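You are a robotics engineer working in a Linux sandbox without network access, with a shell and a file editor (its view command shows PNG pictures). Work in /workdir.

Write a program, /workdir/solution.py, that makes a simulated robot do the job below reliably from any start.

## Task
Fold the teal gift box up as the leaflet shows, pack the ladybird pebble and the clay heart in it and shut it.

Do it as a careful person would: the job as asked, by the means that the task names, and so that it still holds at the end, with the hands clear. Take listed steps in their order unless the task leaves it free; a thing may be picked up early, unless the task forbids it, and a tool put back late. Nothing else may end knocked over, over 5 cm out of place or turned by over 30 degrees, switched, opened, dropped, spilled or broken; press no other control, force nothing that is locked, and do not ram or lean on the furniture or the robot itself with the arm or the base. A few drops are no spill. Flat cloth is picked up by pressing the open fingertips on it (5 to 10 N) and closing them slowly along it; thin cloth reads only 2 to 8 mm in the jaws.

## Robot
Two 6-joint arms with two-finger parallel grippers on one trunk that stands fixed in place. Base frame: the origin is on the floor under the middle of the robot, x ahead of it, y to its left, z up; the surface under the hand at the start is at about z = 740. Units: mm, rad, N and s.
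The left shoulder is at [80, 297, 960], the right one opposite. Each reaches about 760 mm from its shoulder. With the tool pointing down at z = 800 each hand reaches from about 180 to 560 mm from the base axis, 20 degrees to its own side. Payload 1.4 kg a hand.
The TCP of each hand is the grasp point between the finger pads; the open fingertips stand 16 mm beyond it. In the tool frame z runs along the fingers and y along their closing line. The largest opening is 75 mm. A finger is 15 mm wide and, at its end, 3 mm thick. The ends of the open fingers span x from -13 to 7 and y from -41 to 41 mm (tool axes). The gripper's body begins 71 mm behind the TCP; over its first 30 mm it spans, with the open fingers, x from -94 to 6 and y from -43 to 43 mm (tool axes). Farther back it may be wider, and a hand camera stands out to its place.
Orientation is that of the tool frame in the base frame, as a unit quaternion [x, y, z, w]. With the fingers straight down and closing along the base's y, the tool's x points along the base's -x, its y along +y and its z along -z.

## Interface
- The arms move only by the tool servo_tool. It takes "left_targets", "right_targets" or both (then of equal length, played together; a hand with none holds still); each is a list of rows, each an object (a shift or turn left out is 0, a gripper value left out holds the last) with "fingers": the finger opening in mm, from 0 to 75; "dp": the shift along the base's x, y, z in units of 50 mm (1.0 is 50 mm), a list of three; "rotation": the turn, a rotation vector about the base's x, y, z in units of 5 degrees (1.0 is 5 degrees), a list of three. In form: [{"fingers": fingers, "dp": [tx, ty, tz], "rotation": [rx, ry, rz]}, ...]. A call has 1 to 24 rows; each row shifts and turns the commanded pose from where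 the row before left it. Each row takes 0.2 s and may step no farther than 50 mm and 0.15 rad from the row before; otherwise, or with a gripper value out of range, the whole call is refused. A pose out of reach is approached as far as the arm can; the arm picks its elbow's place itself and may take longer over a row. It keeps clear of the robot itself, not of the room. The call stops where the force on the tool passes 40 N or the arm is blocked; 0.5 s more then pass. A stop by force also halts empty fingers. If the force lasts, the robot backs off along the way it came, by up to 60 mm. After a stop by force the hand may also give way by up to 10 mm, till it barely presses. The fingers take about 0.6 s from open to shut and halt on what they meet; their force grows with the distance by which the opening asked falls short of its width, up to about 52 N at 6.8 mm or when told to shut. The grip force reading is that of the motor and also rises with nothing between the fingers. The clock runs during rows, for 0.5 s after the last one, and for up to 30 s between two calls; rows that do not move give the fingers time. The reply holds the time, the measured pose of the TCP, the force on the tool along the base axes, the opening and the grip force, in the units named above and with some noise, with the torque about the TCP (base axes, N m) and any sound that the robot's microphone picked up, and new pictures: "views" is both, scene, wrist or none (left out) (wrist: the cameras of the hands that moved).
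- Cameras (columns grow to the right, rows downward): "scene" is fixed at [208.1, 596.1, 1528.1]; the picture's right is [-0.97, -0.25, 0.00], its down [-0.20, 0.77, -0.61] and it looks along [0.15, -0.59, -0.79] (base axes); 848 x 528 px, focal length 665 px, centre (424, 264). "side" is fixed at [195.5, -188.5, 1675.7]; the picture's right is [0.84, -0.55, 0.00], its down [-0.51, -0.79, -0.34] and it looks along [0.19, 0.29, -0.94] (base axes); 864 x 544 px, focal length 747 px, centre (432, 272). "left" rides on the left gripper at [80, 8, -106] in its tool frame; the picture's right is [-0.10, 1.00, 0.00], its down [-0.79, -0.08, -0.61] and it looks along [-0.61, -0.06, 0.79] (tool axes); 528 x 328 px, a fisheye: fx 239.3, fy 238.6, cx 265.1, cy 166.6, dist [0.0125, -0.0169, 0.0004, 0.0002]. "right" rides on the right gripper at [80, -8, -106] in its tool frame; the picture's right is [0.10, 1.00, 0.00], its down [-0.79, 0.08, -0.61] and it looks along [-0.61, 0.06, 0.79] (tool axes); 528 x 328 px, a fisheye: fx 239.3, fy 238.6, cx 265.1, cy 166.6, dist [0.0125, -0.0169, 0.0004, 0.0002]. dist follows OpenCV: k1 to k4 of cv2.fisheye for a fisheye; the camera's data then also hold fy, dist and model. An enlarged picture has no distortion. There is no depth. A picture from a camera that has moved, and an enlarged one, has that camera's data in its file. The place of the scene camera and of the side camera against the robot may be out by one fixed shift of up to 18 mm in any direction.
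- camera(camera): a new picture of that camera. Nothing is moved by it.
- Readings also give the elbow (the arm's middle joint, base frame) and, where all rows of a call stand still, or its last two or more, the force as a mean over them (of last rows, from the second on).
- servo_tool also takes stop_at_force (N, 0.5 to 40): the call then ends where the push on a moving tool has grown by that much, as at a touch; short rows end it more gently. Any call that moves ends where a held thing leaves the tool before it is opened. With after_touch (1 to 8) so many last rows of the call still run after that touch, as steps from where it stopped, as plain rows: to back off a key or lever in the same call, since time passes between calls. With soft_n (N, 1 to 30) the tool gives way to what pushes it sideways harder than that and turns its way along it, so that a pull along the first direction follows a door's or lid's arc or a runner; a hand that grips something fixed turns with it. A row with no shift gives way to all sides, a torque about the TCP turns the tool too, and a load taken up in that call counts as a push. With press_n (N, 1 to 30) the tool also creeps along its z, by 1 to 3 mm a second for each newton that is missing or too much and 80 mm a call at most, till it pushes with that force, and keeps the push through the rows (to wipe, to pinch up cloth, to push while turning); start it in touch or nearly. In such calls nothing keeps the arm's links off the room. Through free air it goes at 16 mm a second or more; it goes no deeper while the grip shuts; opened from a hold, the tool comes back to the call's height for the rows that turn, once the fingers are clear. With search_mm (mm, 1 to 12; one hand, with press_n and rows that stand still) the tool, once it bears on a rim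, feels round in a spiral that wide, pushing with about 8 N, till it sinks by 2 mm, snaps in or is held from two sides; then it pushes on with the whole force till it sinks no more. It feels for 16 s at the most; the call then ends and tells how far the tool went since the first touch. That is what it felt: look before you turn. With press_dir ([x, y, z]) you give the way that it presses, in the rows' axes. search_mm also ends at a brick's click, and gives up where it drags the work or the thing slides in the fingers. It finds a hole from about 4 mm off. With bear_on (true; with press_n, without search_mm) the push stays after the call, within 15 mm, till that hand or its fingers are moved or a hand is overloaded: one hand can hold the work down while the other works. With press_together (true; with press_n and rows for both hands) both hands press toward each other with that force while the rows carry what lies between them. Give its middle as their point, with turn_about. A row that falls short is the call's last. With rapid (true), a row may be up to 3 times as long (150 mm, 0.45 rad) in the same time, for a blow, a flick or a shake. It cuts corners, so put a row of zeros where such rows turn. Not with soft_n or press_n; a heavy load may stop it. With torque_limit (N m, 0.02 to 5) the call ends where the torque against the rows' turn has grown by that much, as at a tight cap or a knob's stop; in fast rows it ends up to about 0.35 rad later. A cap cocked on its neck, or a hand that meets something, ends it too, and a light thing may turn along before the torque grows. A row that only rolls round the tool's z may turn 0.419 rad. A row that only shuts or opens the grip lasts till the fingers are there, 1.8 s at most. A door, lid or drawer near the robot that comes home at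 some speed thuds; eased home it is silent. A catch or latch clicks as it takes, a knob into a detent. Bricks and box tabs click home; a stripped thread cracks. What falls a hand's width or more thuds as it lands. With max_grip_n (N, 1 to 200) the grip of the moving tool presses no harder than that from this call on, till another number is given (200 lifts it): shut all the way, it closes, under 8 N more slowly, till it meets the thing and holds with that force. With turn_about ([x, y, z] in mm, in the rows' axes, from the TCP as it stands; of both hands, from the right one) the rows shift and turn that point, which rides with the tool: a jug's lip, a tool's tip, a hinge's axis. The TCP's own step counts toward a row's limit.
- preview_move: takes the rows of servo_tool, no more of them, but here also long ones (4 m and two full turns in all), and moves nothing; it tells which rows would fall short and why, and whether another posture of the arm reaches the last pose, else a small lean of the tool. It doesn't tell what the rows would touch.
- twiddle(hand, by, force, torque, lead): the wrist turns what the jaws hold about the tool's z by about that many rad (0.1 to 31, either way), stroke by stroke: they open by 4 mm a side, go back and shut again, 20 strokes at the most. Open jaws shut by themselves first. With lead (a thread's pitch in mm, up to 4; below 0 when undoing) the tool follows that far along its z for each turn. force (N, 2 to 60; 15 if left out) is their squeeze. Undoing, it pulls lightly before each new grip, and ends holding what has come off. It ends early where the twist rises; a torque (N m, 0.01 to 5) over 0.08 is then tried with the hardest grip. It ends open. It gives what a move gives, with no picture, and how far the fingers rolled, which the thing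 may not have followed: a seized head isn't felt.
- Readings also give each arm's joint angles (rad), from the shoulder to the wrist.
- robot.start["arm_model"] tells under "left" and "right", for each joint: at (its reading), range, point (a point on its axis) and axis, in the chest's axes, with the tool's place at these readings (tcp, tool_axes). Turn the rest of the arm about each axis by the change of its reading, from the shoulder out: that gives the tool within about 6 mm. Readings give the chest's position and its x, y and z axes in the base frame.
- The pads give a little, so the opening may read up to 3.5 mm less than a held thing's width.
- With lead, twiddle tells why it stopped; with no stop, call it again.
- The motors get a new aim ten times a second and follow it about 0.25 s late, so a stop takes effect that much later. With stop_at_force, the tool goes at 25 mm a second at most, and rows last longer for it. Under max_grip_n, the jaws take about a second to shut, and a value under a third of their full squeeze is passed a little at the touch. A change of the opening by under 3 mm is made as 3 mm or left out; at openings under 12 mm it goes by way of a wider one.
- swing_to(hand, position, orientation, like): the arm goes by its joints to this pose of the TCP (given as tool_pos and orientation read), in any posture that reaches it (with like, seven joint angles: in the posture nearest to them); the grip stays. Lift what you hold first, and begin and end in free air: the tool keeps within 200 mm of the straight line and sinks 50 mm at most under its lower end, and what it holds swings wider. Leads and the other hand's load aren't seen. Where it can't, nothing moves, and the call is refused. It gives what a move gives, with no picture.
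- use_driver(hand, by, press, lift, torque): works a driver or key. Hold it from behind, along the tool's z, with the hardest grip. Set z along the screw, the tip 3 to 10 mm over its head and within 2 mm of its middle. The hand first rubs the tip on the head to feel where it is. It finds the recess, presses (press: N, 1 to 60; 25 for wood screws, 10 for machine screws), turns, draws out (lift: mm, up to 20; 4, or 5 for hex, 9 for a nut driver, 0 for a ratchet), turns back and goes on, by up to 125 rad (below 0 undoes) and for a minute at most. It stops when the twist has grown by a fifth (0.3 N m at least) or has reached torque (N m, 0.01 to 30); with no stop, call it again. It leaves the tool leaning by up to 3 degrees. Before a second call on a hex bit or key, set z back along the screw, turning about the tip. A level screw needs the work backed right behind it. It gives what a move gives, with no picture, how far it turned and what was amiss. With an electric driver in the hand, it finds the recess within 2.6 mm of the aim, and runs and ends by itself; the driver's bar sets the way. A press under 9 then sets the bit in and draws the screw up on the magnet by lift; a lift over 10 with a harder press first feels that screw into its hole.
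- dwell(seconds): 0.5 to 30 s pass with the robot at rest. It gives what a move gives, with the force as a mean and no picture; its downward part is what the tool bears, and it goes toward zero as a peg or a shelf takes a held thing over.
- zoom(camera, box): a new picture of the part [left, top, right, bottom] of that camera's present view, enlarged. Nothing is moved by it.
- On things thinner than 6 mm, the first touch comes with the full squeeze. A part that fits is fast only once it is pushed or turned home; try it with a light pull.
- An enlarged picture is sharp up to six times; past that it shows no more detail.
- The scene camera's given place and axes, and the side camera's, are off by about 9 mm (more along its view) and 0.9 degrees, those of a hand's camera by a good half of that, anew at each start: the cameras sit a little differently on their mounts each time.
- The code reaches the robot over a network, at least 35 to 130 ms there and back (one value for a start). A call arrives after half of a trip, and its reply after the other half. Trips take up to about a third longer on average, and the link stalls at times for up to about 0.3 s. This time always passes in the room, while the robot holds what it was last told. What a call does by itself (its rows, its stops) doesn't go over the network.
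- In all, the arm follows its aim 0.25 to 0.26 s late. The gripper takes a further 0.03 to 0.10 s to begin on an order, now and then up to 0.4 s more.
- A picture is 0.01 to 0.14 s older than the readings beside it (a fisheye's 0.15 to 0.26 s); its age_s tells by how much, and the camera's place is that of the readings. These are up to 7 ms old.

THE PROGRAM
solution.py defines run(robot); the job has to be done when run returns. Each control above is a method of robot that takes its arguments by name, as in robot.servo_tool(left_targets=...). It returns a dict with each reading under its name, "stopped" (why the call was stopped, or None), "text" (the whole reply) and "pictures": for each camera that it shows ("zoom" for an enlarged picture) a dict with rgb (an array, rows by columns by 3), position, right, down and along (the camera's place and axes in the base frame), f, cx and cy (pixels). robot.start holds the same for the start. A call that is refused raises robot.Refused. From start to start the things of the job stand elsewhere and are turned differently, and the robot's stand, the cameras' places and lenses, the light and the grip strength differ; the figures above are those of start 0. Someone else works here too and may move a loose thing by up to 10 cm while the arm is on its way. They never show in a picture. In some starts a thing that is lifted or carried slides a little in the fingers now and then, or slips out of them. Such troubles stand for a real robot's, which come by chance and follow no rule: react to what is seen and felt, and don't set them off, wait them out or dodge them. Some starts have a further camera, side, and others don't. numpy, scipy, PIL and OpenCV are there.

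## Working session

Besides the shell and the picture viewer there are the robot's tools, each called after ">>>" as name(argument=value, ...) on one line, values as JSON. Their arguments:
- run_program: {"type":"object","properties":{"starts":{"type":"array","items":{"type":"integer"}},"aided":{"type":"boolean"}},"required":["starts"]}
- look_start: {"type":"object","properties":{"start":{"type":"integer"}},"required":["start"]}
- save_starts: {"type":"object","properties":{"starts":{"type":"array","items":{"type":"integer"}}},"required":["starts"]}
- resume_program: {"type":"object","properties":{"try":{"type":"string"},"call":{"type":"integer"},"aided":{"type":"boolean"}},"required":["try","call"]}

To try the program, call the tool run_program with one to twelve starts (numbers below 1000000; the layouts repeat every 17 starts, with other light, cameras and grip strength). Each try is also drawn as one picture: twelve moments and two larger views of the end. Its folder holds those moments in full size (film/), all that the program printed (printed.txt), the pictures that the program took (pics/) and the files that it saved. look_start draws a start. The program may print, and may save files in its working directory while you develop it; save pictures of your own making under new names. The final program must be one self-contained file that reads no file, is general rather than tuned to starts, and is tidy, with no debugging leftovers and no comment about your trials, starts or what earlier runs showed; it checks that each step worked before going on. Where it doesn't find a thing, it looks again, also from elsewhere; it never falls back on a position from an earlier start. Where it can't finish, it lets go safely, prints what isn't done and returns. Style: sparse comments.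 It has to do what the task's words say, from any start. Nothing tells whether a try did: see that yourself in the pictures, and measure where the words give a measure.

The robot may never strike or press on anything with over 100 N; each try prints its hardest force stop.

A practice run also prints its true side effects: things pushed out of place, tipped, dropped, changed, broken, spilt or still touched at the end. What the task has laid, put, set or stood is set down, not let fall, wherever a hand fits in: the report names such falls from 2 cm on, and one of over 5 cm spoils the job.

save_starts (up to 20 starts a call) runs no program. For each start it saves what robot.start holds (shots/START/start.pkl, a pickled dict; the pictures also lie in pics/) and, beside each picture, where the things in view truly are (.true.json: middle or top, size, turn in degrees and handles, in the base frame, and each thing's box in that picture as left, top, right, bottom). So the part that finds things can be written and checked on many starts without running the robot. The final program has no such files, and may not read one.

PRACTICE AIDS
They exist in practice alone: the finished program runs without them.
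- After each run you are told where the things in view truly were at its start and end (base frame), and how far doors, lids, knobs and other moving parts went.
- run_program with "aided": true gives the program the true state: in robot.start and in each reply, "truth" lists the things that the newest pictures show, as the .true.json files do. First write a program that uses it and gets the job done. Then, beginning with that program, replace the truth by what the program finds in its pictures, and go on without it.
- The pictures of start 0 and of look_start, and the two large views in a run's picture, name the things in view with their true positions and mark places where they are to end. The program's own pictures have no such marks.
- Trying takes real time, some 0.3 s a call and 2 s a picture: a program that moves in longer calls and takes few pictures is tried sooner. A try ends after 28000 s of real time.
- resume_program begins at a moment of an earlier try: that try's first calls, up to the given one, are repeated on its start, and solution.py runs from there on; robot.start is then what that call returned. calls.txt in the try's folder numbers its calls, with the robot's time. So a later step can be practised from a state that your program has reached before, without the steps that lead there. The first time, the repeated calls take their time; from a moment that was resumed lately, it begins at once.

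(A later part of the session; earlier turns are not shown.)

```bash
cd /workdir && cat src/a_arm.py src/b_box.py src/d_hands.py
```

```text
import re
from contextlib import suppress
from functools import cache, cached_property
from itertools import product

import cv2
import numpy as np
from scipy import ndimage as ndi
from scipy.optimize import least_squares
from scipy.spatial import KDTree
from scipy.spatial.transform import Rotation

NAME = {-1: "left", 1: "right"}
TABLE = 740.0
TIP = np.array([1.0, 0.0, 16.0])
STIFFNESS = np.array([80.0, 80.0, 80.0, 10.0, 10.0, 10.0])
FRICTION = np.radians([0.2, 0.36, 0.44, 0.36, 0.24, 0.28])
BACKLASH = np.radians([0.12, 0.04, 0, 0, 0.04, 0.05])
SAG = np.radians([0, 0.05, 0.02, 0.45, 0.5, 0])
WEIGHTS = np.triu(np.ones((6, 6))) * np.array([0, 1.47, 0.98, 0.47, 0.4, 0.6]) * 9.81e-3

# Balls (x, y, z, radius) that cover a finger, the rest of the hand and a carried thing, from the fingertips.
FINGER = np.array([(0, 0, -5, 5), (-6, 0, -17, 9), (-3, 0, -33, 9), (-23, 0, -33, 10), (-9, 3, -55, 15), (-36, 3, -55, 16), (-12, 9, -76, 19), (-48, 8, -76, 21)])
PALM = np.array([(x, y, -102, 21) for x in (-13, -45, -77) for y in (-27, 0, 27)] + [(-45, 0, -138, 35), (-45, 0, -178, 40), (22, 0, -115, 12), (48, 0, -122, 14), (88, 0, -132, 32)])
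CARGO = np.array([(0, 0, -5, 22)])

inv, norm = np.linalg.inv, np.linalg.norm


class Trouble(Exception):
    pass


def cos(deg):
    return np.cos(np.radians(deg))


def sin(deg):
    return np.sin(np.radians(deg))


def rot(v):
    return cv2.Rodrigues(np.asarray(v, float))[0]


def rotvec(R):
    return Rotation.from_matrix(R).as_rotvec()


def unit(v):
    v = np.asarray(v, float)
    return v / (norm(v, axis=-1, keepdims=True) + 1e-12)


def wrap(deg):
    return (deg + 180) % 360 - 180


def steps(a, b, size):
    return np.linspace(a, b, int(np.ceil(abs(b - a) / size)) + 1)


def frame(p=(0, 0, 0), R=np.eye(3)):
    T = np.eye(4)
    T[:3, :3], T[:3, 3] = R, p
    return T


def twist(x):
    return frame(x[:3], rot(x[3:6]))


def on_table(x, y, yaw):
    return frame([x, y, TABLE], rot([0, 0, np.radians(yaw)]))


def turn_about(point, axis, deg):
    R = rot(np.radians(deg) * np.asarray(axis))
    return frame(point - R @ point, R)


def apply(T, P):
    return np.asarray(P, float) @ T[:3, :3].T + T[:3, 3]


def blend(A, B, s):
    return frame(A[:3, 3] + s * (B - A)[:3, 3], rot(s * rotvec(B[:3, :3] @ A[:3, :3].T)) @ A[:3, :3])


def tool(point, wrist, camera, side=1):
    """Fingertips at point, with the wrist and the camera that way from them; side -1 mirrors all in x."""
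    mirror = np.array([side, 1.0, 1.0])
    z, x = -unit(wrist * mirror), camera * mirror
    x = unit(x - z * (z @ x))
    return frame(point * mirror, np.c_[x, np.cross(z, x), z])


def shifted(T, *by):
    return frame(by) @ T


def backed(T, by):
    return T @ frame([0, 0, -by])


def camera_pose(picture):
    return frame(picture["position"], rot(rotvec(np.c_[picture["right"], picture["down"], picture["along"]])))


class Arm:
    """Kinematics of one arm, as its motors read it and as it truly stands."""

    KEEP = [0, 1, 3, 4, 5, 6]

    def __init__(self, name, start):
        model, chest = start["arm_model"][name], np.array(start["chest position"])
        self.name = name
        self.at, self.range, point, axis = (np.array(model[k])[self.KEEP] for k in ("at", "range", "point", "axis"))
        self.point, self.axis = point + chest, unit(axis)
        self.tcp = frame(model["tcp"] + chest, rot(rotvec(np.array(model["tool_axes"]).T)))
        self.errors = np.zeros(18)  # joint offsets, arm's foot, camera's mount
        self.read(start)
        self.settle()
        self.mount = inv(self.reading) @ camera_pose(start["pictures"][name])

    def read(self, reply):
        get = lambda key: np.array(reply[f"{self.name}_{key}"])
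        self.reading = frame(get("tool_pos"), Rotation.from_quat(get("orientation")).as_matrix())
        self.q = self.solve(self.reading, get("joint angles")[self.KEEP], self.nominal)[0]
        self.opening = float(get("opening"))

    def settle(self):
        self.command, self.aim_q, self.load, self.lead = self.reading, self.q, np.zeros(6), np.zeros(6)

    def nominal(self, q):
        R, t = np.eye(3), np.zeros(3)
        points, axes = np.empty((6, 3)), np.empty((6, 3))
        for j, (p, a) in enumerate(zip(self.point, self.axis)):
            points[j], axes[j] = R @ p + t, R @ a
            R = R @ rot(a * (q[j] - self.at[j]))
            t = points[j] - R @ p
        return frame(t, R) @ self.tcp, points, axes

    def true(self, q):
        T, points, axes = self.nominal(q)
        centres = np.array([points[0], points[1:3].mean(0), points[2:4].mean(0), *points[4:], apply(T, [-44, 0, -95])])
        lever = WEIGHTS @ centres - WEIGHTS.sum(1)[:, None] * points
        torque = axes[:, 1] * lever[:, 0] - axes[:, 0] * lever[:, 1]
        T, points, axes = self.nominal(q + self.errors[:6] + SAG * torque)
        foot = frame(self.point[0]) @ twist(self.errors[6:12]) @ frame(-self.point[0])
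        return foot @ T @ frame(TIP), apply(foot, points), axes @ foot[:3, :3].T

    def camera(self, q):
        return self.true(q)[0] @ frame(-TIP) @ self.mount @ twist(self.errors[12:])

    def solve(self, goal, q, model):
        for _ in range(30):
            T, points, axes = model(q)
            miss = np.r_[goal[:3, 3] - T[:3, 3], 200 * rotvec(goal[:3, :3] @ T[:3, :3].T)]
            if norm(miss) < 0.03:
                break
            J = np.c_[np.cross(axes, T[:3, 3] - points), 200 * axes]
            step = np.linalg.solve(J @ J.T + (20 + miss @ miss / 4) * np.eye(6), J @ miss)
            q = np.clip(q + step * min(1, 0.5 / np.abs(step).max()), *self.range.T)
        return q, norm(miss)

    def posture(self, goal):
        """Joint angles for goal, or None if the arm can't take it with room to spare."""
        out = apply(goal, [-45, 0, -182]) - self.point[0]
        q, miss = self.solve(goal, np.array([-np.arctan2(out[1], out[0]), 0.8, 1.5, 0.8, 1.57, 0]), self.true)
        spare = min(*(q - self.range[:, 0]), *(self.range[:, 1] - q))
        bulk = apply(goal, [[88, 0, -132], [-45, 0, -110], [-45, 0, -182]])
        near_trunk = (bulk[:, 0] < [203, 240, 230]) & (bulk[:, 2] < 950)
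        cramped = near_trunk.any() or norm((bulk[0] - self.point[0])[:2]) < 120
        return q if miss < 1 and spare > 0.08 and q[2] > 0.55 and not cramped else None

    def balls(self, q, opening, carrying=False):
        T, points, axes = self.true(q)
        finger = FINGER + (0, opening / 2, 0, 0)
        hand = np.r_[finger, finger * (1, -1, 1, 1), PALM, CARGO[:carrying]]
        links = [apply(T, [-45, 0, -182]) + 68 * axes[4], *np.linspace(points[3], points[2], 5)]
        return np.c_[np.r_[apply(T, hand[:, :3]), links], np.r_[hand[:, 3], [40] * 6]]

    @property
    def pose(self):
        return self.true(self.q)[0]

    @property
    def aim(self):
        return self.true(self.aim_q)[0]

    @property
    def torque(self):
        T, points, axes = self.true(self.aim_q)
        return np.c_[np.cross(axes, T[:3, 3] - points), axes] @ self.load / 1000

    @property
    def links(self):
        return self.q - BACKLASH * self.lead / FRICTION - 1.35 * SAG * self.torque

    def target(self, goal, load):
        """The command that brings the tips to goal and has the soft joints push there with load."""
        q = self.solve(goal, self.aim_q, self.true)[0]
        self.lead = np.clip(self.lead + 1.6 * (q - self.aim_q), -FRICTION, FRICTION)
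        self.aim_q, self.load = q, load
        return self.nominal(q + self.lead + self.torque * (1 / STIFFNESS + SAG))[0]

    def row(self, target, opening):
        old, new = self.command, self.command if target is None else target
        shift, turn = (new - old)[:3, 3], rotvec(new[:3, :3] @ old[:3, :3].T)
        part = 1 / max(1, norm(shift) / 49, norm(turn) / 0.148)
        self.command = blend(old, new, part)
        row = {"dp": (part * shift / 50).tolist(), "rotation": (part * np.degrees(turn) / 5).tolist()}
        return row if opening is None else dict(row, fingers=float(opening))


CARD = 3.0
PIVOT = np.array([0.0, 37, 0])  # the flat blank needs least room to turn about this point
CORNER = [(47.5 + 20 * cos(a), 241 + 20 * sin(a)) for a in (0, 30, 60, 90)]

# The flat blank, x along its length and y toward the lid. name: parent, hinge point, way out from it, outline.
MIDDLE = {
    "base": (None, (0, 0), (0, 1), [(83, -49), (83, 49)]),
    "front": ("base", (0, -49), (0, -1), [(80, -110), (80, -49)]),
    "back": ("base", (0, 49), (0, 1), [(80, 49), (80, 110)]),
    "lid": ("back", (0, 110), (0, 1), [(72.3, 110), (72.3, 204.3)]),
    "tuck": ("lid", (0, 204.3), (0, 1), [(67.5, 204.3), *CORNER]),
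}
PAIRED = {
    "front ear": ("front", (80, 0), (1, 0), [(80, -108.3), (100, -106.5), (125, -91.5), (125, -52.5), (80, -52.5)]),
    "back ear": ("back", (80, 0), (1, 0), [(80, 52.5), (125, 52.5), (125, 91.5), (100, 106.5), (80, 108.3)]),
    "wing": ("lid", (72.3, 0), (1, 0), [(72.3, 112.5), (92, 119.5), (101, 126), (113, 138), (124.3, 153), (124.3, 181), (72.3, 199.6)]),
    "outer": ("base", (83, 0), (1, 0), [(83, -50.6), (144.2, -50.6), (144.2, 50.6), (83, 50.6)]),
    "top": ("outer", (144.2, 0), (1, 0), [(144.2, -46.5), (151, -46.3), (151, 46.3), (144.2, 46.5)]),
    "inner": ("top", (151, 0), (1, 0), [(151, -46.3), (210.7, -43.8), (210.7, 43.8), (151, 46.3)]),
}


class Panel:
    def __init__(self, parent, hinge, out, outline):
        self.parent, self.outline = parent, np.array(outline, float)
        self.hinge, self.out = np.array([*hinge, CARD / 2]), np.array([*out, 0.0])
        self.axis = np.cross(self.out, [0, 0, 1])
        self.normals = unit(np.roll(self.outline, -1, 0) - self.outline)[:, ::-1] * (1, -1)

    def finish(self, children):
        """Sets up the solid's bounding planes, which of them are teal, and points along its edges."""
        middles = (self.outline + np.roll(self.outline, -1, 0)) / 2
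        creases = np.any([np.abs((middles - p.hinge[:2]) @ p.out[:2]) < 0.1 for p in (self, *children)], 0)
        sides = np.c_[self.normals, np.zeros(len(middles)), -np.sum(self.normals * middles, 1)]
        self.planes, self.teal = np.r_[sides, [(0, 0, 1, -CARD), (0, 0, -1, 0)]], np.r_[creases, True, True]
        self.corners = np.c_[self.outline, np.full(len(middles), CARD / 2)]
        self.middle = self.corners.mean(0)
        self.radius = norm(self.corners - self.middle, axis=1).max() + 1
        edges = zip(self.outline, np.roll(self.outline, -1, 0) - self.outline, self.normals)
        self.rim = np.array([(*a + s * unit(d), z, *n, 0) for a, d, n in edges for s in np.arange(2, norm(d) - 1, 4) for z in (0, CARD)])
        grid = np.array(list(product(range(-200, 201, 16), range(-104, 261, 16), [CARD / 2])))
        self.dots = grid[self.beyond(grid) < 0]

    def beyond(self, P):
        return (P[..., :2] @ self.normals.T - np.sum(self.normals * self.outline, 1)).max(-1)

    def distance(self, P):
        return np.hypot(np.maximum(self.beyond(P), 0), P[..., 2] - CARD / 2)


def make_panels():
    panels = {name: Panel(*spec[:3], spec[3] + [(-x, y) for x, y in spec[3][::-1]]) for name, spec in MIDDLE.items()}
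    for side in NAME:
        for name, (parent, hinge, _, outline) in PAIRED.items():
            parent = (parent, side) if parent in PAIRED else parent
            panels[name, side] = Panel(parent, (side * hinge[0], 0), (side, 0), [(side * x, y) for x, y in outline[::side]])
    for name, panel in panels.items():
        panel.finish([child for child in panels.values() if child.parent == name])
        panel.hinges = [name, *panels[panel.parent].hinges] if panel.parent else []
    return panels


PANELS = make_panels()
HINGES = list(PANELS)[1:]


def folded(angles, place=None):
    """For each panel, the transform from the flat blank to its folded place."""
    frames = {"base": np.eye(4) if place is None else on_table(*place)}
    for name in HINGES:
        panel = PANELS[name]
        frames[name] = frames[panel.parent] @ turn_about(panel.hinge, panel.axis, angles.get(name, 0))
    return frames


def dots(angles, place=None):
    return np.concatenate([apply(T, PANELS[name].dots) for name, T in folded(angles, place).items()])


def corners(angles, place):
    return np.concatenate([apply(T, PANELS[name].corners) for name, T in folded(angles, place).items()])


def turned(place, yaw):
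    return np.r_[apply(on_table(*place), PIVOT)[:2] - apply(on_table(0, 0, yaw), PIVOT)[:2], yaw]


def flap(side, *angles):
    return dict(zip([("outer", side), ("top", side), ("inner", side)], angles))


class Hands:
    """Moves the fingertips through poses given in the frame of the box."""

    def __init__(self, robot):
        self.robot = robot
        self.arms = {side: Arm(name, robot.start) for side, name in NAME.items()}
        self.place = np.zeros(3)
        self.angles = dict.fromkeys(HINGES, 0.0)
        self.latching, self.latched = None, set()
        self.bearing, self.adrift = None, set()

    @property
    def box(self):
        return on_table(*self.place)

    def call(self, name, **arguments):
        reply = getattr(self.robot, name)(**arguments)
        for arm in self.arms.values():
            arm.read(reply)
        if "click" in reply["text"]:
            self.latched.add(self.latching)
        return reply

    def aim(self, side):
        return inv(self.box) @ self.arms[side].aim

    def pose(self, side):
        return inv(self.box) @ self.arms[side].pose

    def play(self, targets, carrying=False, **options):
        """targets: per side, equally many pairs of command and opening."""
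        done = 0
        if self.bearing in targets:
            self.bearing = None
        while done < (count := max(map(len, targets.values()))):
            rows = {NAME[side] + "_targets": [self.arms[side].row(*t) for t in pairs[done:done + 24]] for side, pairs in targets.items()}
            reply = self.call("servo_tool", **rows, **options)
            why = reply["stopped"] or "out of reach" * ("out of reach" in reply["text"])
            slip = re.search(r"row (\d+).*left the tool", reply["text"])
            done += int(slip[1]) if slip else 24
            if why:
                self.adrift = set(NAME)
            if why and (carrying or not slip):
                for arm in self.arms.values():
                    if reply["stopped"] or arm.name + "_targets" in rows:
                        arm.settle()
                self.bearing = None
                raise Trouble(f"a move was cut short ({why})")
            for side, arm in self.arms.items():
                if slip and side != self.bearing:
                    pairs = targets.get(side, [(arm.command, None)] * count)
                    targets[side], arm.command = pairs[:done] + pairs[done - 1:done] * 2 + pairs[done - 1:], arm.reading

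    def move(self, paths, step=25, **options):
        """paths: per side, poses or (pose, load) or (pose, load, opening); the hands keep in step."""
        targets = {side: [] for side in paths}
        for k in range(max(map(len, paths.values()))):
            legs, count = [], 1
            for side, path in paths.items():
                point, arm = path[min(k, len(path) - 1)], self.arms[side]
                T, load, *opening = point if isinstance(point, tuple) else (point, (0, 0, 0))
                A, B = arm.aim, self.box @ T
                F, G = arm.load, (np.r_[load, 0, 0, 0][:6].reshape(2, 3) @ self.box[:3, :3].T).ravel()
                turn = norm(rotvec(B[:3, :3] @ A[:3, :3].T))
                count = max(count, norm((B - A)[:3, 3]) / step, turn / 0.12 + norm((G - F)[:3]) / 5)
                legs.append((side, A, B, F, G, opening[0] if opening else None))
            for side, A, B, F, G, opening in legs:
                targets[side] += [(self.arms[side].target(blend(A, B, s), F + s * (G - F)), opening) for s in steps(0, 1, 1 / count)[1:]]
        self.play(targets, **options)

    def go(self, side, *path, **options):
        self.move({side: path}, **options)

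    def follow(self, side, path):
        """Plays a path piece by piece, leading the command by as much as the hand trails; tells how far off it ends."""
        lead = np.zeros(3)
        for k in range(0, len(path), 3):
            piece = path[k:k + 3]
            self.go(side, *[(shifted(T, *lead), *rest) for T, *rest in piece], step=12)
            miss = (piece[-1][0] - self.pose(side))[:3, 3]
            self.note("follow", piece[-1][0][:3, 3], "miss", miss, "lead", lead)
            lead = np.clip(lead + 0.6 * miss, -20, 20)
        return norm(miss)

    def room(self, side, postures, opening=0, carrying=False, alone=False):
        """How far the arm stays from everything, for each posture and each of its balls."""
        balls = np.array([self.arms[side].balls(q, opening, carrying) for q in postures])
        P, other = balls[..., :3], self.arms[-side]
        things = self.obstacles if alone else np.r_[self.obstacles, other.balls(other.aim_q, other.opening) + (0, 0, 0, 8)]
        frames = folded(self.angles)
        gaps = [panel.distance(apply(inv(self.box @ frames[name]), P)) for name, panel in PANELS.items()]
        gaps += [P[..., 2] - TABLE, np.maximum(P[..., 0] - 170, P[..., 2] - 900)]
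        gaps += [(norm(P[:, :, None] - things[:, :3], axis=-1) - things[:, 3]).min(-1)]
        return np.min(gaps, 0) - balls[..., 3]

    def route(self, side, goal, opening, carrying):
        """The shortest clear chain of postures to goal, by way of up to two others."""
        arm = self.arms[side]
        ends = [arm.aim_q, arm.posture(goal)]
        if ends[1] is None:
            raise Trouble(f"the {arm.name} arm can't reach {np.round(goal[:3, 3])}")
        first, last = self.room(side, ends, opening, carrying)
        span = lambda a, b: norm((a - b) * (400, 400, 350, 250, 200, 110), axis=-1)

        @cache
        def lack(i, k):
            qs = nodes[i] + np.outer(steps(0, 1, 18 / (1 + span(nodes[i], nodes[k]))), nodes[k] - nodes[i])
            need = np.minimum(first - 8 + 0.08 * span(qs, ends[0])[:, None], last - 8 + 0.08 * span(qs, ends[1])[:, None])
            return max(0, (np.minimum(need, 18) - self.room(side, qs, opening, carrying)).max())

        nodes, near = list(ends), ([], [])
        if not lack(0, 1):
            return ends
        for T, group in zip((arm.aim, goal), near):
            for back, out, up in product((0, 70), (0, 70, 170), (0, 50, 120, 200)):
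                q = arm.posture(shifted(T, -back, -side * out, up))
                if q is not None:
                    group.append(len(nodes))
                    nodes.append(q)
        chains = sorted(((0, i, k, 1) for i, k in product(*near)), key=lambda c: sum(span(nodes[i], nodes[k]) for i, k in zip(c, c[1:])))
        for slack in (0, 6, 12, 20):
            for chain in chains:
                if all(lack(chain[i], chain[i + 1]) <= slack for i in (0, 2, 1)):
                    return [nodes[i] for i in chain]
        raise Trouble(f"the {arm.name} arm has no clear way")

    def swing(self, side, goal, opening=None, carrying=False):
        """A free move, evenly in all joints. The fingers close only at its end, so that they catch nothing."""
        arm, targets = self.arms[side], []
        chain = self.route(side, self.box @ goal, max(arm.opening, opening or 0), carrying)
        for start, end in zip(chain, chain[1:]):
            A, B = arm.true(start)[0], arm.true(end)[0]
            count = 1 + 1.1 * max(norm((B - A)[:3, 3]) / 34, norm(rotvec(B[:3, :3] @ A[:3, :3].T)) / 0.12, np.abs(end - start).max() / 0.12)
            targets += [arm.target(arm.true(start + s * (end - start))[0], np.zeros(6)) for s in [*steps(0, 1, 1 / count)[1:], 1]]
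        late = len(targets) - 3 if (opening or 0) < arm.opening else 0
        self.play({side: [(T, opening if k >= late else None) for k, T in enumerate(targets)]}, carrying)

    def bear(self, side, force):
        """Has the robot itself keep up this hand's push, whatever stops the other hand."""
        self.call("servo_tool", **{NAME[side] + "_targets": [{}] * 3}, press_n=force, press_dir=[0, 0, -1], bear_on=True)
        self.bearing = side
        self.adrift.add(side)

    def resync(self, side):
        """Stops and bearing shift the robot's commanded pose; this sets it back to the known one."""
        arm = self.arms[side]
        turn = Rotation.from_matrix(arm.command[:3, :3]).as_quat()
        with suppress(self.robot.Refused):
            self.call("swing_to", hand=arm.name, position=arm.command[:3, 3].tolist(), orientation=turn.tolist(), like=np.insert(arm.q, 2, 0).tolist())
            self.adrift.remove(side)

    def grip(self, side, opening, force=200):
        self.play({side: [(None, opening)] * 4}, max_grip_n=force)

    def wait(self, seconds):
        self.call("dwell", seconds=seconds)
```

```bash
cd /workdir && cat src/c_view.py src/c_world.py src/d_sight.py
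```

```text
THETA = np.linspace(0, 1.4, 1400)


class View:
    """A picture, the pose of its camera, and the balls of the robot that may hide things in it."""

    def __init__(self, picture, pose, balls):
        self.pose, self.hits = pose, {}
        self.centre, self.focal = np.array([picture["cx"], picture["cy"]]), np.array([picture["f"], picture.get("fy", picture["f"])])
        self.radii = THETA * (1 + THETA[:, None] ** (2, 4, 6, 8) @ picture["dist"]) if picture.get("model") == "fisheye" else np.tan(THETA)
        self.rgb = cv2.GaussianBlur(picture["rgb"].astype(np.float32), (0, 0), 0.7)
        self.size = np.array(self.rgb.shape[1::-1])
        self.tint = self.rgb @ np.float32([-1, 0.5, 0.5])
        self.purity = self.tint / (self.rgb @ np.float32([1, 0.5, 0.5]) + 10)
        self.teal = np.clip((self.purity - 0.17) / 0.16, 0, 1)
        self.clear = self.sight(balls)

    def project(self, P):
        d = apply(inv(self.pose), P)
        r = np.hypot(d[..., 0], d[..., 1]) + 1e-9
        return d[..., :2] * (np.interp(np.arctan2(r, d[..., 2]), THETA, self.radii) / r)[..., None] * self.focal + self.centre

    def rays(self, pixels):
        d = (pixels - self.centre) / self.focal
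        theta = np.interp(norm(d, axis=-1, keepdims=True), self.radii, THETA)
        return np.concatenate([unit(d) * np.sin(theta), np.cos(theta)], -1) @ self.pose[:3, :3].T

    def ground(self, pixels, height):
        rays, origin = self.rays(pixels), self.pose[:3, 3]
        return origin[:2] + rays[..., :2] * (TABLE + height - origin[2]) / np.minimum(rays[..., 2:], -0.01)

    def sight(self, balls):
        """How far each pixel sees before it meets the robot."""
        pixels = np.stack(np.meshgrid(*(np.arange(1.5, n, 4) for n in self.size)), -1)
        rays = self.rays(pixels)
        depth = 2000.0 * (rays @ self.pose[:3, 2] > 0.52)
        for *centre, radius in balls:
            to = centre - self.pose[:3, 3]
            depth = np.where(rays @ to > np.sqrt(abs(to @ to - (radius + 3) ** 2)), np.minimum(depth, norm(to) - radius), depth)
        return cv2.resize(depth.astype(np.float32), self.size, interpolation=cv2.INTER_NEAREST)

    def shows(self, P):
        return sample(self.clear, self.project(P), 0) > norm(P - self.pose[:3, 3], axis=-1)

    def meet(self, rays, name, T):
        """Which rays meet this panel, how far off, and whether on a teal face rather than a cut edge."""
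        panel, origin = PANELS[name], self.pose[:, 3]
        to = apply(T, panel.middle) - origin[:3]
        near = np.flatnonzero(rays @ to > np.sqrt(max(to @ to - panel.radius ** 2, 0)))
        planes = panel.planes @ inv(T)
        speed = planes[:, :3] @ rays[near].T + 1e-12
        t = -(planes @ origin)[:, None] / speed
        enter = np.where(speed < 0, t, -1)
        depth = enter.max(0)
        hit = (depth > 0) & (depth < np.where(speed > 0, t, np.inf).min(0))
        return near[hit], depth[hit], panel.teal[enter[:, hit].argmax(0)]

    @cached_property
    def grid(self):
        pixels = np.random.default_rng(0).uniform(0, self.size - 1, (16000, 2))
        pixels = pixels[sample(self.clear, pixels, 0) > 500]
        return self.rays(pixels), sample(self.teal, pixels)

    def misfit(self, frames):
        """Falls with each teal pixel that the model covers and rises with each other one."""
        rays, teal = self.grid
        for name, T in frames.items():
            if name not in self.hits or (self.hits[name][0] != T).any():
                self.hits[name] = T, self.meet(rays, name, T)
        return np.sum(1 - 2 * teal[nearest(len(rays), [hit for _, hit in self.hits.values()])[1]])

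    def edges(self, frames):
        """Points where the model shows a border of teal: places, panel numbers, pixels and outward normals."""
        P = np.concatenate([apply(T, PANELS[name].rim[:, :3]) for name, T in frames.items()])
        along = np.concatenate([np.cross(PANELS[name].rim[:, 3:], (0, 0, np.sign(T[:3, 2] @ (self.pose - T)[:3, 3]))) @ T[:3, :3].T for name, T in frames.items()])
        owners = np.repeat(np.arange(len(PANELS)), [len(panel.rim) for panel in PANELS.values()])
        pixels = self.project(P)
        normals = unit(self.project(P + along) - pixels)[:, ::-1] * (1, -1)
        keep = self.shows(P)
        for inside in (True, False):
            rays = self.rays(pixels[keep] + (-1.5 if inside else 1.5) * normals[keep])
            depth, teal = nearest(len(rays), [self.meet(rays, *item) for item in frames.items()])
            behind = depth - norm(P[keep] - self.pose[:3, 3], axis=1)
            keep[keep] = (teal == inside) & (behind > -6) & ((behind < 6) | (not inside))
        return P[keep], owners[keep], pixels[keep], normals[keep]

    def border(self, pixels, normals, reach):
        """How far along each normal the teal really ends; NaN where it doesn't."""
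        s = np.arange(-reach - 3, reach + 3.1, 0.5)
        lines = pixels[:, None] + s[:, None] * normals[:, None]
        tint, purity = sample(self.tint, lines), sample(self.purity, lines)
        drop = tint[:, 3:-7] - tint[:, 7:-3]
        before, peak, after = drop[:, :-2], drop[:, 1:-1], drop[:, 2:]
        inner, outer = purity[:, :-12], np.minimum(purity[:, 9:-3], purity[:, 12:])
        score = (peak >= before) * (peak > after) * (inner > 0.22) * np.clip(peak / (tint[:, :-12].clip(0) + 8) - 0.12, 0, 0.2) * np.clip(inner - outer - 0.1, 0, 0.2)
        pick = np.arange(len(pixels)), (score / (1 + (s[6:-6] / reach) ** 2)).argmax(1)
        offsets = s[6:-6][pick[1]] + 0.25 * (before - after)[pick] / np.minimum((before + after - 2 * peak)[pick], -1e-6)
        within = (np.abs(lines[:, 6:-6][pick] - self.size / 2) < self.size / 2 - 5).all(1)
        return np.where((score[pick] > 0) & within, offsets, np.nan)


def sample(image, pixels, order=1):
    return ndi.map_coordinates(image, [pixels[..., 1], pixels[..., 0]], order=order)


def nearest(count, hits):
    depth, teal = np.full(count, np.inf), np.zeros(count, bool)
    for index, far, face in hits:
        closer = far < depth[index]
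        depth[index[closer]], teal[index[closer]] = far[closer], face[closer]
    return depth, teal


def search(views, angles, place, spread, count=1):
    """The places within spread of place where the model covers most teal and least else."""
    P, scores = dots(angles)[::3], 0
    yaws = steps(-spread[2], spread[2], min(7, spread[2] / 3))
    shifts = np.array(list(product(*(steps(-s, s, min(20, s / 5)) for s in spread[:2]), [0])))
    for view in views:
        cover = cv2.GaussianBlur((2 * view.teal - 1) * (view.clear > 500), (0, 0), 2)
        scores += np.array([sample(cover, view.project(apply(on_table(*place + (0, 0, yaw)), P) + shifts[:, None]), 0).mean(1) for yaw in yaws])
    return [place + shifts[k] + (0, 0, yaws[i]) for i, k in zip(*np.unravel_index(np.argsort(-scores, None)[:count], scores.shape))]


def descend(views, place, angles, moved, doubt):
    """Changes the place and the moved hinges one at a time till the model's teal best covers that in the views."""
    def cost(change):
        frames = folded({**angles, **{name: angles[name] + by for name, by in zip(moved, change[3:])}}, place + change[:3])
        return sum(view.misfit(frames) for view in views) + 0.4 * np.abs(change).sum()

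    change = np.zeros(3 + len(moved))
    for shifts, swings in (((-8, -4, 0, 4, 8), range(-24, 25, 4)), ((-4, -2, 0, 2, 4), range(-8, 9, 2)), ((-1, 0, 1), (-2, 0, 2))):
        for k, way in enumerate(np.eye(len(change))):
            change = min((change + way * by / (1 + (k == 2)) for by in (shifts if k < 3 else swings)), key=cost)
    return cost(change) + doubt, place + change[:3], {**angles, **{name: angles[name] + by for name, by in zip(moved, change[3:])}}


CARRIED = np.array([[hinge in panel.hinges for hinge in HINGES] for panel in PANELS.values()])


class Fit:
    """Pulls the model's edges onto the borders of teal by changing its place, its hinges and the cameras' poses."""

    def __init__(self, views, place, angles, spread, play, reaches):
        spread = np.r_[spread, np.repeat(play, 3)] + 1e-6
        x, poses = np.zeros(len(spread)), [view.pose for view in views]
        self.place, self.angles = place, angles
        for reach in reaches:
            frames = folded(self.angles, self.place)
            J, offsets, self.owners = map(np.concatenate, zip(*(self.rows(view, k, len(views), frames, reach) for k, view in enumerate(views))))
            self.matched, found = np.abs(offsets) < 1.5, np.isfinite(offsets)
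            J, wanted = J[found], offsets[found] + J[found] @ x
            for scale in (1, 0.5, 0.3, 0.25):
                weights = 0.3 / (1 + ((J @ x - wanted) / (scale * reach)) ** 2) ** 2 / max(1, reach / 3) ** 2
                self.information = (J.T * weights) @ J + np.diag(spread ** -2)
                x = np.linalg.solve(self.information, (J.T * weights) @ wanted)
            self.place, self.angles = place + x[:3], {name: angles[name] + change for name, change in zip(HINGES, x[3:])}
            for view, pose, change in zip(views, poses, x[3 + len(HINGES):].reshape(-1, 6)):
                view.pose, view.hits = pose @ twist(change), {}
        self.share = self.matched.sum() / (len(self.matched) + 1)

    @staticmethod
    def rows(view, k, count, frames, reach):
        P, owners, pixels, normals = view.edges(frames)
        gain = np.stack([np.sum((view.project(P + 0.1 * e) - pixels) * normals, 1) * 10 for e in np.eye(3)], 1)
        turning = lambda T, point, axis: np.radians(np.cross(P - apply(T, point), gain) @ (T[:3, :3] @ axis))
        hinges = np.stack([turning(frames[name], PANELS[name].hinge, PANELS[name].axis) for name in HINGES], 1) * CARRIED[owners]
        cameras, R = np.zeros((len(P), 6 * count)), view.pose[:3, :3]
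        cameras[:, 6 * k:6 * k + 6] = -np.c_[gain @ R, np.cross(P - view.pose[:3, 3], gain) @ R]
        return np.c_[gain[:, :2], turning(frames["base"], (0, 0, 0), (0, 0, 1)), hinges, cameras], view.border(pixels, normals, reach), owners


def arc(x, y, rx, ry, first, last):
    return [(x + rx * cos(a), y + ry * sin(a)) for a in steps(first, last, 20)]


class Item:
    """A thing to be packed: its colour, its outline at several heights, and its grips (x, y, turn of the jaws)."""

    def __init__(self, name, hues, saturation, outline, layers, grips):
        self.name, self.hues, self.saturation, self.grips = name, hues, saturation, grips
        self.layers = np.array([[(scale * x, scale * y, z) for x, y in outline] for z, scale in layers])
        self.convex, self.place = cv2.isContourConvex(np.float32(outline)), None

    def colour(self, rgb):
        hue, saturation, value = cv2.split(cv2.cvtColor(rgb / 255, cv2.COLOR_RGB2HSV))
        return ((hue - self.hues[0]) % 360 < self.hues[1] - self.hues[0]) & (saturation > self.saturation) & (value > 0.14)

    def sightings(self, view):
        """For each patch of this colour: how well the shape fits it, and at which place."""
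        def stamp(outlines):
            image = np.zeros((200, 200), np.uint8)
            for outline in outlines:
                cv2.fillPoly(image, [np.int32((view.ground(outline, 11) - centre + 100) * 8)], 1, shift=3)
            moments = cv2.moments(image)
            return image, np.array([moments["m10"], moments["m01"]]) / max(moments["m00"], 1)

        mask = self.colour(cv2.resize(view.rgb, None, fx=2, fy=2))
        for contour in cv2.findContours(np.uint8(mask), cv2.RETR_EXTERNAL, cv2.CHAIN_APPROX_NONE)[0]:
            outline = (cv2.convexHull(contour) if self.convex else contour)[:, 0] / 2 - 0.25
            patch = view.ground(outline, 11)
            if view.rays(outline)[:, 2].max() > -0.2 or not 500 < cv2.contourArea(np.float32(patch)) < 5000:
                continue
            centre, fits = patch.mean(0), []
            seen, middle = stamp([outline])
            for yaw in range(0, 360, 6):
                model, offset = stamp(view.project(apply(on_table(*centre, yaw), self.layers)))
                model = np.roll(model, np.round(middle - offset).astype(int), (1, 0))
                fits.append((np.count_nonzero(model & seen) / np.count_nonzero(model | seen), *centre + middle - offset, yaw))
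            yield max(fits)


def make_items():
    pebble = Item("ladybird pebble", (347, 372), 0.42, arc(0, 0, 23.5, 18.5, 0, 340), [(11 + 11 * sin(a), cos(a)) for a in range(-60, 61, 20)],
                  [(0, 0, turn) for turn in (0, 20, -20, 90)])
    heart = Item("clay heart", (300, 347), 0.19, [(0, -20), *arc(11, 7, 13, 13, -49, 148), *arc(-11, 7, 13, 13, 32, 229)],
                 [(z, 1) for z in steps(0, 17, 4)], [(-5, 3, 41), (5, 3, -41)])
    return {-1: pebble, 1: heart}


class Table:
    """A map of the bare table round the blank."""

    GRID = np.stack(np.meshgrid(np.arange(80, 900, 5), np.arange(-600, 600, 5), [TABLE], indexing="ij"), -1)[:, :, 0]

    def __init__(self, views, place):
        apart = np.min([panel.beyond(apply(inv(on_table(*place)), self.GRID)) for panel in PANELS.values()], 0)
        shades = [np.full(self.GRID.shape, np.nan)]
        for view in views:
            rgb = cv2.remap(view.rgb, np.float32(view.project(self.GRID)), None, cv2.INTER_LINEAR) + 5
            seen = view.shows(self.GRID) & (unit(view.pose[:3, 3] - self.GRID)[..., 2] > 0.35)
            beside = seen & (apart > 8) & (apart < 60)
            if beside.sum() > 60:
                shades.append(np.where(seen[..., None], rgb / np.percentile(rgb[beside], 65, axis=0), np.nan))
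        shades, count = np.log(shades), np.isfinite(shades).sum(0)
        red, green, blue = np.moveaxis(np.take_along_axis(np.sort(shades, 0), count[None] // 2, 0)[0], 2, 0)
        tinted = ((2 * green - red - blue > 0.17) | (red - blue > 0.14 + 0.15 * np.abs(green))) & (apart > 10)
        x, y, middle = self.GRID[:, 0, 0], self.GRID[0, :, 1], apply(on_table(*place), PIVOT)
        rows = ((green > 0.25) | tinted)[:, np.abs(y - middle[1]) < 280].mean(1) > 0.4
        self.near_edge = x[rows & (x < middle[0] - 60)].max(initial=150)
        tints = (np.maximum(red - blue, 0.7 * (2 * green - red - blue)) > 0.08) & (apart > 10)
        columns = tints[np.abs(x - self.near_edge - 220) < 160].mean(0) > 0.6
        across = np.minimum(y - y[columns & (y < middle[1])].max(initial=-560), y[columns & (y > middle[1])].min(initial=560) - y)

        drawn = ((shades @ (-1, 0.5, 0.5) > 0.4).sum(0) > 0.2 * count[..., 0]) & (apart > 25)
        stand = self.leaflet(np.nan_to_num(red).clip(0, 0.25), ndi.uniform_filter(1.0 * drawn, 9), middle[0] + 100)
        behind, along, _ = np.moveaxis(apply(inv(stand), self.GRID), 2, 0)
        self.margins = np.minimum(np.maximum(-behind, np.minimum(np.abs(along) - 220, 40 - behind)), across)
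        self.balls = np.array([(*apply(stand, (s * sin(30) + 26, t, s * cos(30) - 15)), 38) for s, t in product(steps(20, 270, 42), steps(-195, 195, 40))])
        self.shade = np.exp(np.dstack([red, green, blue]))

    def lookup(self, image, P, outside=0):
        return ndi.map_coordinates(image, np.moveaxis((np.atleast_2d(P)[..., :2] - self.GRID[0, 0, :2]) / 5, -1, 0), order=1, cval=outside)

    def leaflet(self, white, drawn, nearest):
        """The pose of the leaflet's foot: a straight white border with teal drawings behind it."""
        feet = np.array([on_table(*place) for place in product(steps(nearest, 880, 6), range(-250, 251, 10), range(-30, 31, 3))])

        def mean(image, behind, along=steps(-210, 210, 20)):
            return self.lookup(image, feet[:, None, :, 3] + behind * feet[:, None, :, 0] + np.c_[along] * feet[:, None, :, 1]).mean(1)

        border = mean(white, 8) - mean(white, -8) - 0.1 * mean(white, 4, [-250, -235, 235, 250])
        scores = border * np.minimum(mean(drawn, 60) + 0.1, 0.4)
        return feet[scores.argmax()] if scores.max() > 0.01 else on_table(900, 0, 0)

    def margin(self, P):
        """How far these points lie from whatever bounds the bare table at its back and sides."""
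        return self.lookup(self.margins, P, -100)


STATION = np.array([400.0, 0.0, -90.0])
FRONTWARD, OUTWARD, UP = np.array([(0.0, -1, 0), (1, 0, 0), (0, 0, 1)])
LOOKOUTS = [
    ((150, -30, 200), UP, OUTWARD), ((70, 70, 90), UP, OUTWARD), ((50, -70, 80), (0, 0.2, 1), OUTWARD),
    ((60, 0, 110), (0.5, -0.1, 1), OUTWARD), ((50, 0, 90), (0.2, -0.6, 1), OUTWARD), ((150, -40, 80), (0, -0.1, 1), FRONTWARD),
    ((80, 0, 90), (1, 0, 1), FRONTWARD), ((70, 0, 90), (1, -0.1, 1), (-1, -0.2, 0)), ((60, 20, 90), (0.6, -0.7, 1), (-0.8, -1, 0)),
    ((60, 0, 100), (0, -0.6, 1), FRONTWARD), ((100, -40, 90), (-0.4, -0.15, 1), FRONTWARD), ((230, 40, 170), (0.1, -0.1, 1), (-1, -0.6, 0)),
    ((290, -100, 220), UP, FRONTWARD),
]
ARM_SPREAD = np.repeat([0.01, 0.03, 5, 0.012, 5, 0.007], 3)


class Eyes(Hands):
    """Calibrates the arms on the flat blank and keeps track of things with the hands' cameras."""

    def __init__(self, robot):
        super().__init__(robot)
        self.place, self.items, self.table = STATION, make_items(), None
        self.lenses = {side: View(robot.start["pictures"][name], np.eye(4), []) for side, name in NAME.items()}

    @property
    def obstacles(self):
        balls = [(*item.place[:2], TABLE, 27) for item in self.items.values() if item.place is not None]
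        return np.array([(0, 0, 0, 1), *balls, *(self.table.balls if self.table else ())])

    def view(self, side, subject=None):
        """A hand's picture, enlarged on the points of subject if they take up only a part of it."""
        arm, lens, picture = self.arms[side], self.lenses[side], None
        if subject is not None:
            pixels = np.clip(lens.project(apply(inv(arm.camera(arm.links)), subject)), 0, lens.size)
            half = max(np.ptp(pixels, axis=0).max() / 2 + 14, 70)
            if half < 150:
                middle = np.clip((pixels.min(0) + pixels.max(0)) / 2, half, lens.size - half)
                picture = self.robot.zoom(camera=arm.name, box=[int(p) for p in (*middle - half, *middle + half)])["pictures"]["zoom"]
        picture = picture or self.robot.camera(camera=arm.name)["pictures"][arm.name]
        pose = arm.camera(arm.links) @ inv(arm.reading @ arm.mount) @ camera_pose(picture)
        balls = np.concatenate([a.balls(a.q, a.opening) for a in self.arms.values()])
        return View(picture, pose, balls[norm(balls[:, :3] - pose[:3, 3], axis=1) > 70])

    def visit(self, side, lookout, opening=None):
        self.swing(side, inv(self.box) @ on_table(*STATION) @ tool(*lookout, side), opening)

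    def look_around(self):
        shots = []
        for side in NAME:
            self.visit(side, LOOKOUTS[-1], 75)
        for side, lookout in product(NAME, LOOKOUTS):
            self.visit(side, lookout)
            self.wait(0.5)
            shots.append((self.arms[side], self.arms[side].links, self.view(side)))
        return shots

    def calibrate(self, shots):
        """Finds the blank and the arms' errors together; tells which share of the pictures agree with the result."""
        self.place = search([shots[k + len(LOOKOUTS) * i][2] for k in (0, 3) for i in (0, 1)], self.angles, STATION, (220, 260, 180))[0]
        rigid = np.zeros(3 + len(HINGES))
        for rough in (True, False):
            sights = []
            for arm, q, view in shots:
                place = search([view], self.angles, self.place, (45, 45, 8))[0] if rough else self.place
                fit = Fit([view], place, self.angles, rigid, (15, 0.07), (16, 12, 8, 5, 3) if rough else (8, 4, 2))
                if fit.share > 0.6 and fit.matched.sum() > 60:
                    spread = inv(fit.information[-6:, -6:]) + np.diag(np.repeat([0.4, 0.002], 3) ** 2)
                    sights.append((arm, q, inv(view.pose) @ on_table(*place), inv(np.linalg.cholesky(spread))))

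            def misses(x):
                self.arms[-1].errors, self.arms[1].errors = x[3:].reshape(2, -1) * ARM_SPREAD
                gaps = [(weights, seen @ inv(on_table(*x[:3])) @ arm.camera(q)) for arm, q, seen, weights in sights]
                r = np.concatenate([weights @ np.r_[D[:3, 3], rotvec(D[:3, :3])] for weights, D in gaps] + [[]])
                return np.r_[r / (1 + r ** 2 / 6) ** 0.3, x[3:]]

            best = least_squares(misses, np.r_[self.place, self.arms[-1].errors / ARM_SPREAD, self.arms[1].errors / ARM_SPREAD], ftol=1e-4, max_nfev=25)
            agreeing = np.sum(norm(misses(best.x)[:6 * len(sights)].reshape(-1, 6), axis=1) < 6)
            self.place = np.r_[best.x[:2], wrap(best.x[2] + 90) - 90]
            for arm, q, view in shots:
                view.pose = arm.camera(q)
            self.note("cal", len(sights), agreeing, best.fun[:6 * len(sights)].std().round(2), best.nfev, self.place)
        return agreeing / len(shots)

    def survey(self):
        shots = self.look_around()
        if self.calibrate(shots) > 0.8:
            views = [view for *_, view in shots]
            self.table = Table(views, self.place)
            for item in self.items.values():
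                self.spot(item, views)

    def track(self, views, places, guesses):
        moved = [name for name in HINGES if any(name in guess for guess in guesses)]
        found = [descend(views, place, {**self.angles, **guess}, moved, 15 * rank) for place in places for rank, guess in enumerate(guesses)]
        _, place, angles = min(found, key=lambda state: state[0])
        spread = [5, 5, 2] + [6 if name in moved else 0.3 + 1.5 * (angles[name] > 3) for name in HINGES]
        return Fit(views, place, angles, spread, [(1.5, 0.007) if arm.load.any() else (0.7, 0.003) for arm in self.arms.values()], (8, 5, 3))

    def look(self, *guesses, spread=None):
        """Measures the box anew. guesses: hinge angles that may hold by now, likeliest first; spread: how far it may have slid."""
        guesses = guesses or [{}]
        shown = ["base", "front", "back"] + [name for name, panel in PANELS.items() if any(hinge in guesses[0] for hinge in panel.hinges)]
        subject = np.concatenate([apply(folded({**self.angles, **guess}, self.place)[name], PANELS[name].corners) for guess, name in product(guesses, shown)])
        self.wait(0.5)
        for spread in (spread, (130, 130, 42)):
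            views = [self.view(side, None if spread else subject) for side in NAME]
            fit = self.track(views, search(views, {**self.angles, **guesses[0]}, self.place, spread, 3) if spread else [self.place], guesses)
            if fit.share > 0.5:
                self.place, self.angles = fit.place, fit.angles
                return
        raise Trouble("the box isn't to be made out")

    def spot(self, item, views):
        sightings = [(fit - 0.1 * (self.table.margin(place)[0] < -15), *place) for view in views for fit, *place in item.sightings(view)]
        fit, *place = max(sightings, default=[0])
        if fit > 0.8:
            item.place = np.array(place)
        return fit > 0.8

    def roomy(self, side, poses, opening):
        """Whether the arm can take all these poses with its hand and links clear of things."""
        postures = [self.arms[side].posture(T) for T in poses]
        return all(q is not None for q in postures) and self.room(side, postures, opening)[:, 2 * len(FINGER):].min() > 8

    def peer(self, item):
        """Looks down on where the item was last seen."""
        for _ in range(3):
            x, y, _ = item.place
            near = -1 if y > 0 else 1
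            for lean, side, turn in product((0, 15, 30, 40), (near, -near), (180, 135, 90, 45)):
                toward = unit((self.arms[side].point[0] - (x, y, 0)) * (1, 1, 0))
                T = tool((x, y, TABLE), cos(lean) * UP + sin(lean) * toward, (cos(turn), -side * sin(turn), 0)) @ frame([-20, 0, -130])
                if self.roomy(side, [T], 0) and self.arms[side].posture(T)[2] > 0.78:
                    break
            else:
                return False
            self.swing(side, inv(self.box) @ T)
            self.wait(0.5)
            if not self.spot(item, [self.view(side)]):
                return False
            if norm(item.place[:2] - (x, y)) < 50:
                return self.spot(item, [self.view(side, apply(on_table(*item.place), item.layers[0]))])

    def find(self, item):
        if item.place is not None and self.peer(item):
            return
        views = []
        for side in NAME:
            self.visit(side, LOOKOUTS[-1], 75)
        for side, lookout in product(NAME, LOOKOUTS[:2] + LOOKOUTS[-2:]):
            with suppress(Trouble):
                self.visit(side, (np.maximum(lookout[0], (170, -100, 130)), *lookout[1:]))
                self.wait(0.5)
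                views.append(self.view(side))
        if not (self.spot(item, views) and self.peer(item)):
            raise Trouble(f"the {item.name} isn't to be seen")
```

```bash
cd /workdir && cat build.sh; echo ----; cat final.py; echo ----; cat dev/x2.py; echo ----; ls dev; cat dev/debug.py 2>/dev/null; echo; cat sm.py; cat ed.py; diff -r src bak/src_111
```

```text
#!/bin/bash
cat src/*.py dev/dbg.py "$@" > solution.py; python3 -c "import ast;ast.parse(open('solution.py').read())"
----
import glob,re,ast
s=''.join(open(f).read() for f in sorted(glob.glob('src/*.py')))
s=re.sub(r'(?m)^ *(self\.(show|snap|mark|note)\(|print\("trouble:"|self\.shade = ).*\n','',s)
assert not re.search(r'self\.(show|snap|mark|note)\(',s); ast.parse(s); open('solution.py','w').write(s); print(s.count('\n'),'lines')
----
def main(j):
    j.FORCES=(20,); j.LAST=18
    j.lock_side(1); j.mark('a')
    j.FORCES=(23, 26, 26, 28, 28, 30, 30, 32, 32, 33); j.LAST=25
    j.lock_side(1)
    j.FORCES=(); j.LAST=16
    j.lock_side(-1); j.mark('b')
    j.FORCES=(23, 26, 26, 28, 28, 30, 30, 32, 32, 33); j.LAST=25
    j.lock_side(-1)
    j.lock_side(1)
----
arm.py
base0.py
base1.py
cal15.py
cal7.py
dbg.py
e1.py
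e2.py
e3.py
fake.py
kin.py
track0.py
util.py
x1.py
x2.py
x3.py

# sm.py RUN [pattern]: compact summary
import sys,glob,re
for d in sorted(glob.glob(f'runs/{sys.argv[1]}*'),key=lambda d:int(d.split('start')[1])):
    print('==',d); L=open(d+'/out.txt').read().split('\n'); out=[]; pr=[]
    for l in L:
        m=re.match(r'   # (\d+) prise.* o ([\d.]+) g ([\d.]+)',l)
        if m: pr.append(f'{float(m[2]):.0f}/{float(m[3]):.0f}'); continue
        if l.startswith('   #') or 'left the tool' in l or not l.strip(): continue
        if pr: l+=' {'+' '.join(pr)+'}'; pr=[]
        l=re.sub(r' (feL|beL|oL|tL|iL|feR|beR|oR|tR|iR)=(8[6-9]|9[0-4]|-?[23])\b','',l); l=re.sub(r'(\d\d)\.\d?(?=[ ,\]])',r'\1',l); l=re.sub(r' +',' ',l).replace(', 741]',']').replace(', 742]',']')
        if l.strip()=='CHEAT': 
            if out: out[-1]+=' CHEAT'
            continue
        out.append(l)
    out=[l for l in out if 'stops so far' not in l and not re.search(r' cal |MARK| carry ',l) or len(sys.argv)>2 and 'MARK' in sys.argv[2] and 'MARK' in l]
    out=[re.sub(r' sh 0\.[6-9]\d| err \[ ?-?[01]\.\d? +-?[01]\.\d? +-?0\.\d? *\]| (lid|wR|wL)=-?2\b|\(the readings.*|; the commanded.*','',l).rstrip(' |') for l in out if len(sys.argv)<3 or re.search(sys.argv[2],l)]
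    for l in out[-int(sys.argv[3] if len(sys.argv)>3 else 22):]: print(l[:170])
def sub(f,a,b,n=1):
    s=open(f).read(); assert s.count(a)==n or (n==0 and a in s),(s.count(a),a); open(f,'w').write(s.replace(a,b))
def cut(f,a,b,new):
    s=open(f).read(); i=s.index(a); j=s.index(b,i+1) if b else len(s); open(f,'w').write(s[:i]+new+s[j:])
diff -r src/d_hands.py bak/src_111/d_hands.py
130c130
<         """A free move, evenly in all joints. The fingers close only at its end, so that they catch nothing."""
---
>         """A free move, evenly in all joints."""
136,138c136,137
<             targets += [arm.target(arm.true(start + s * (end - start))[0], np.zeros(6)) for s in [*steps(0, 1, 1 / count)[1:], 1]]
<         late = len(targets) - 3 if (opening or 0) < arm.opening else 0
<         self.play({side: [(T, opening if k >= late else None) for k, T in enumerate(targets)]}, carrying)
---
>             targets += [(arm.target(arm.true(start + s * (end - start))[0], np.zeros(6)), opening) for s in [*steps(0, 1, 1 / count)[1:], 1]]
>         self.play({side: targets}, carrying)
diff -r src/e_job.py bak/src_111/e_job.py
222c222
<         holder = self.aim(-side), 0.7 * np.r_[0, 0, self.arms[-side].load[2]]
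---
>         holder = self.aim(-side), self.arms[-side].load
228,230c228
<         for force in self.FORCES:
<             if side in self.latched:
<                 break
---
>         for force in (23, 26, 26, 28, 28, 30, 30, 32, 32, 33, 33, 34):
232c230
<                 self.go(side, *[astride(tilts[0], f) for f in steps(5, force, 3)], *[astride(tilt, force) for tilt in tilts])
---
>                 self.go(side, astride(tilts[0], 5), *[astride(tilt, force) for tilt in tilts])
237,238c235,238
<         self.go(side, *[astride(0.03, f) for f in (*steps(12, self.LAST, 3), *[self.LAST] * 6)])
<         self.go(side, astride(0.02), *[astride(0.02, 0, 38)] * 3, shifted(astride(0.02)[0], 0, -8, 80))
---
>             if side in self.latched:
>                 break
>         self.go(side, *[astride(0.03, 24)] * 8)
>         self.go(side, astride(0.02), *[astride(0.02, 0, 26)] * 3, shifted(astride(0.02)[0], 0, 0, 62))
diff -r src/f_job.py bak/src_111/f_job.py
203c203
<         self.ensure(lambda: self.locked(side) or self.lift(side) > 7, self.lift_flap, side)
---
>         self.ensure(lambda: self.rolled(side) or self.lift(side) > 7, self.lift_flap, side)
211,212c211,212
<         if not self.locked(side):
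<             self.latched.discard(side)
---
>         self.latched.discard(side)
>         if not self.rolled(side):
214a215
>         self.rest(side)
219c220
<         self.rest(side, -side)
---
>         self.rest()
227c228
<     def locked(self, side):
---
>     def rolled(self, side):
229a231,233
> 
>     def locked(self, side):
>         return side in self.latched and self.rolled(side)
```

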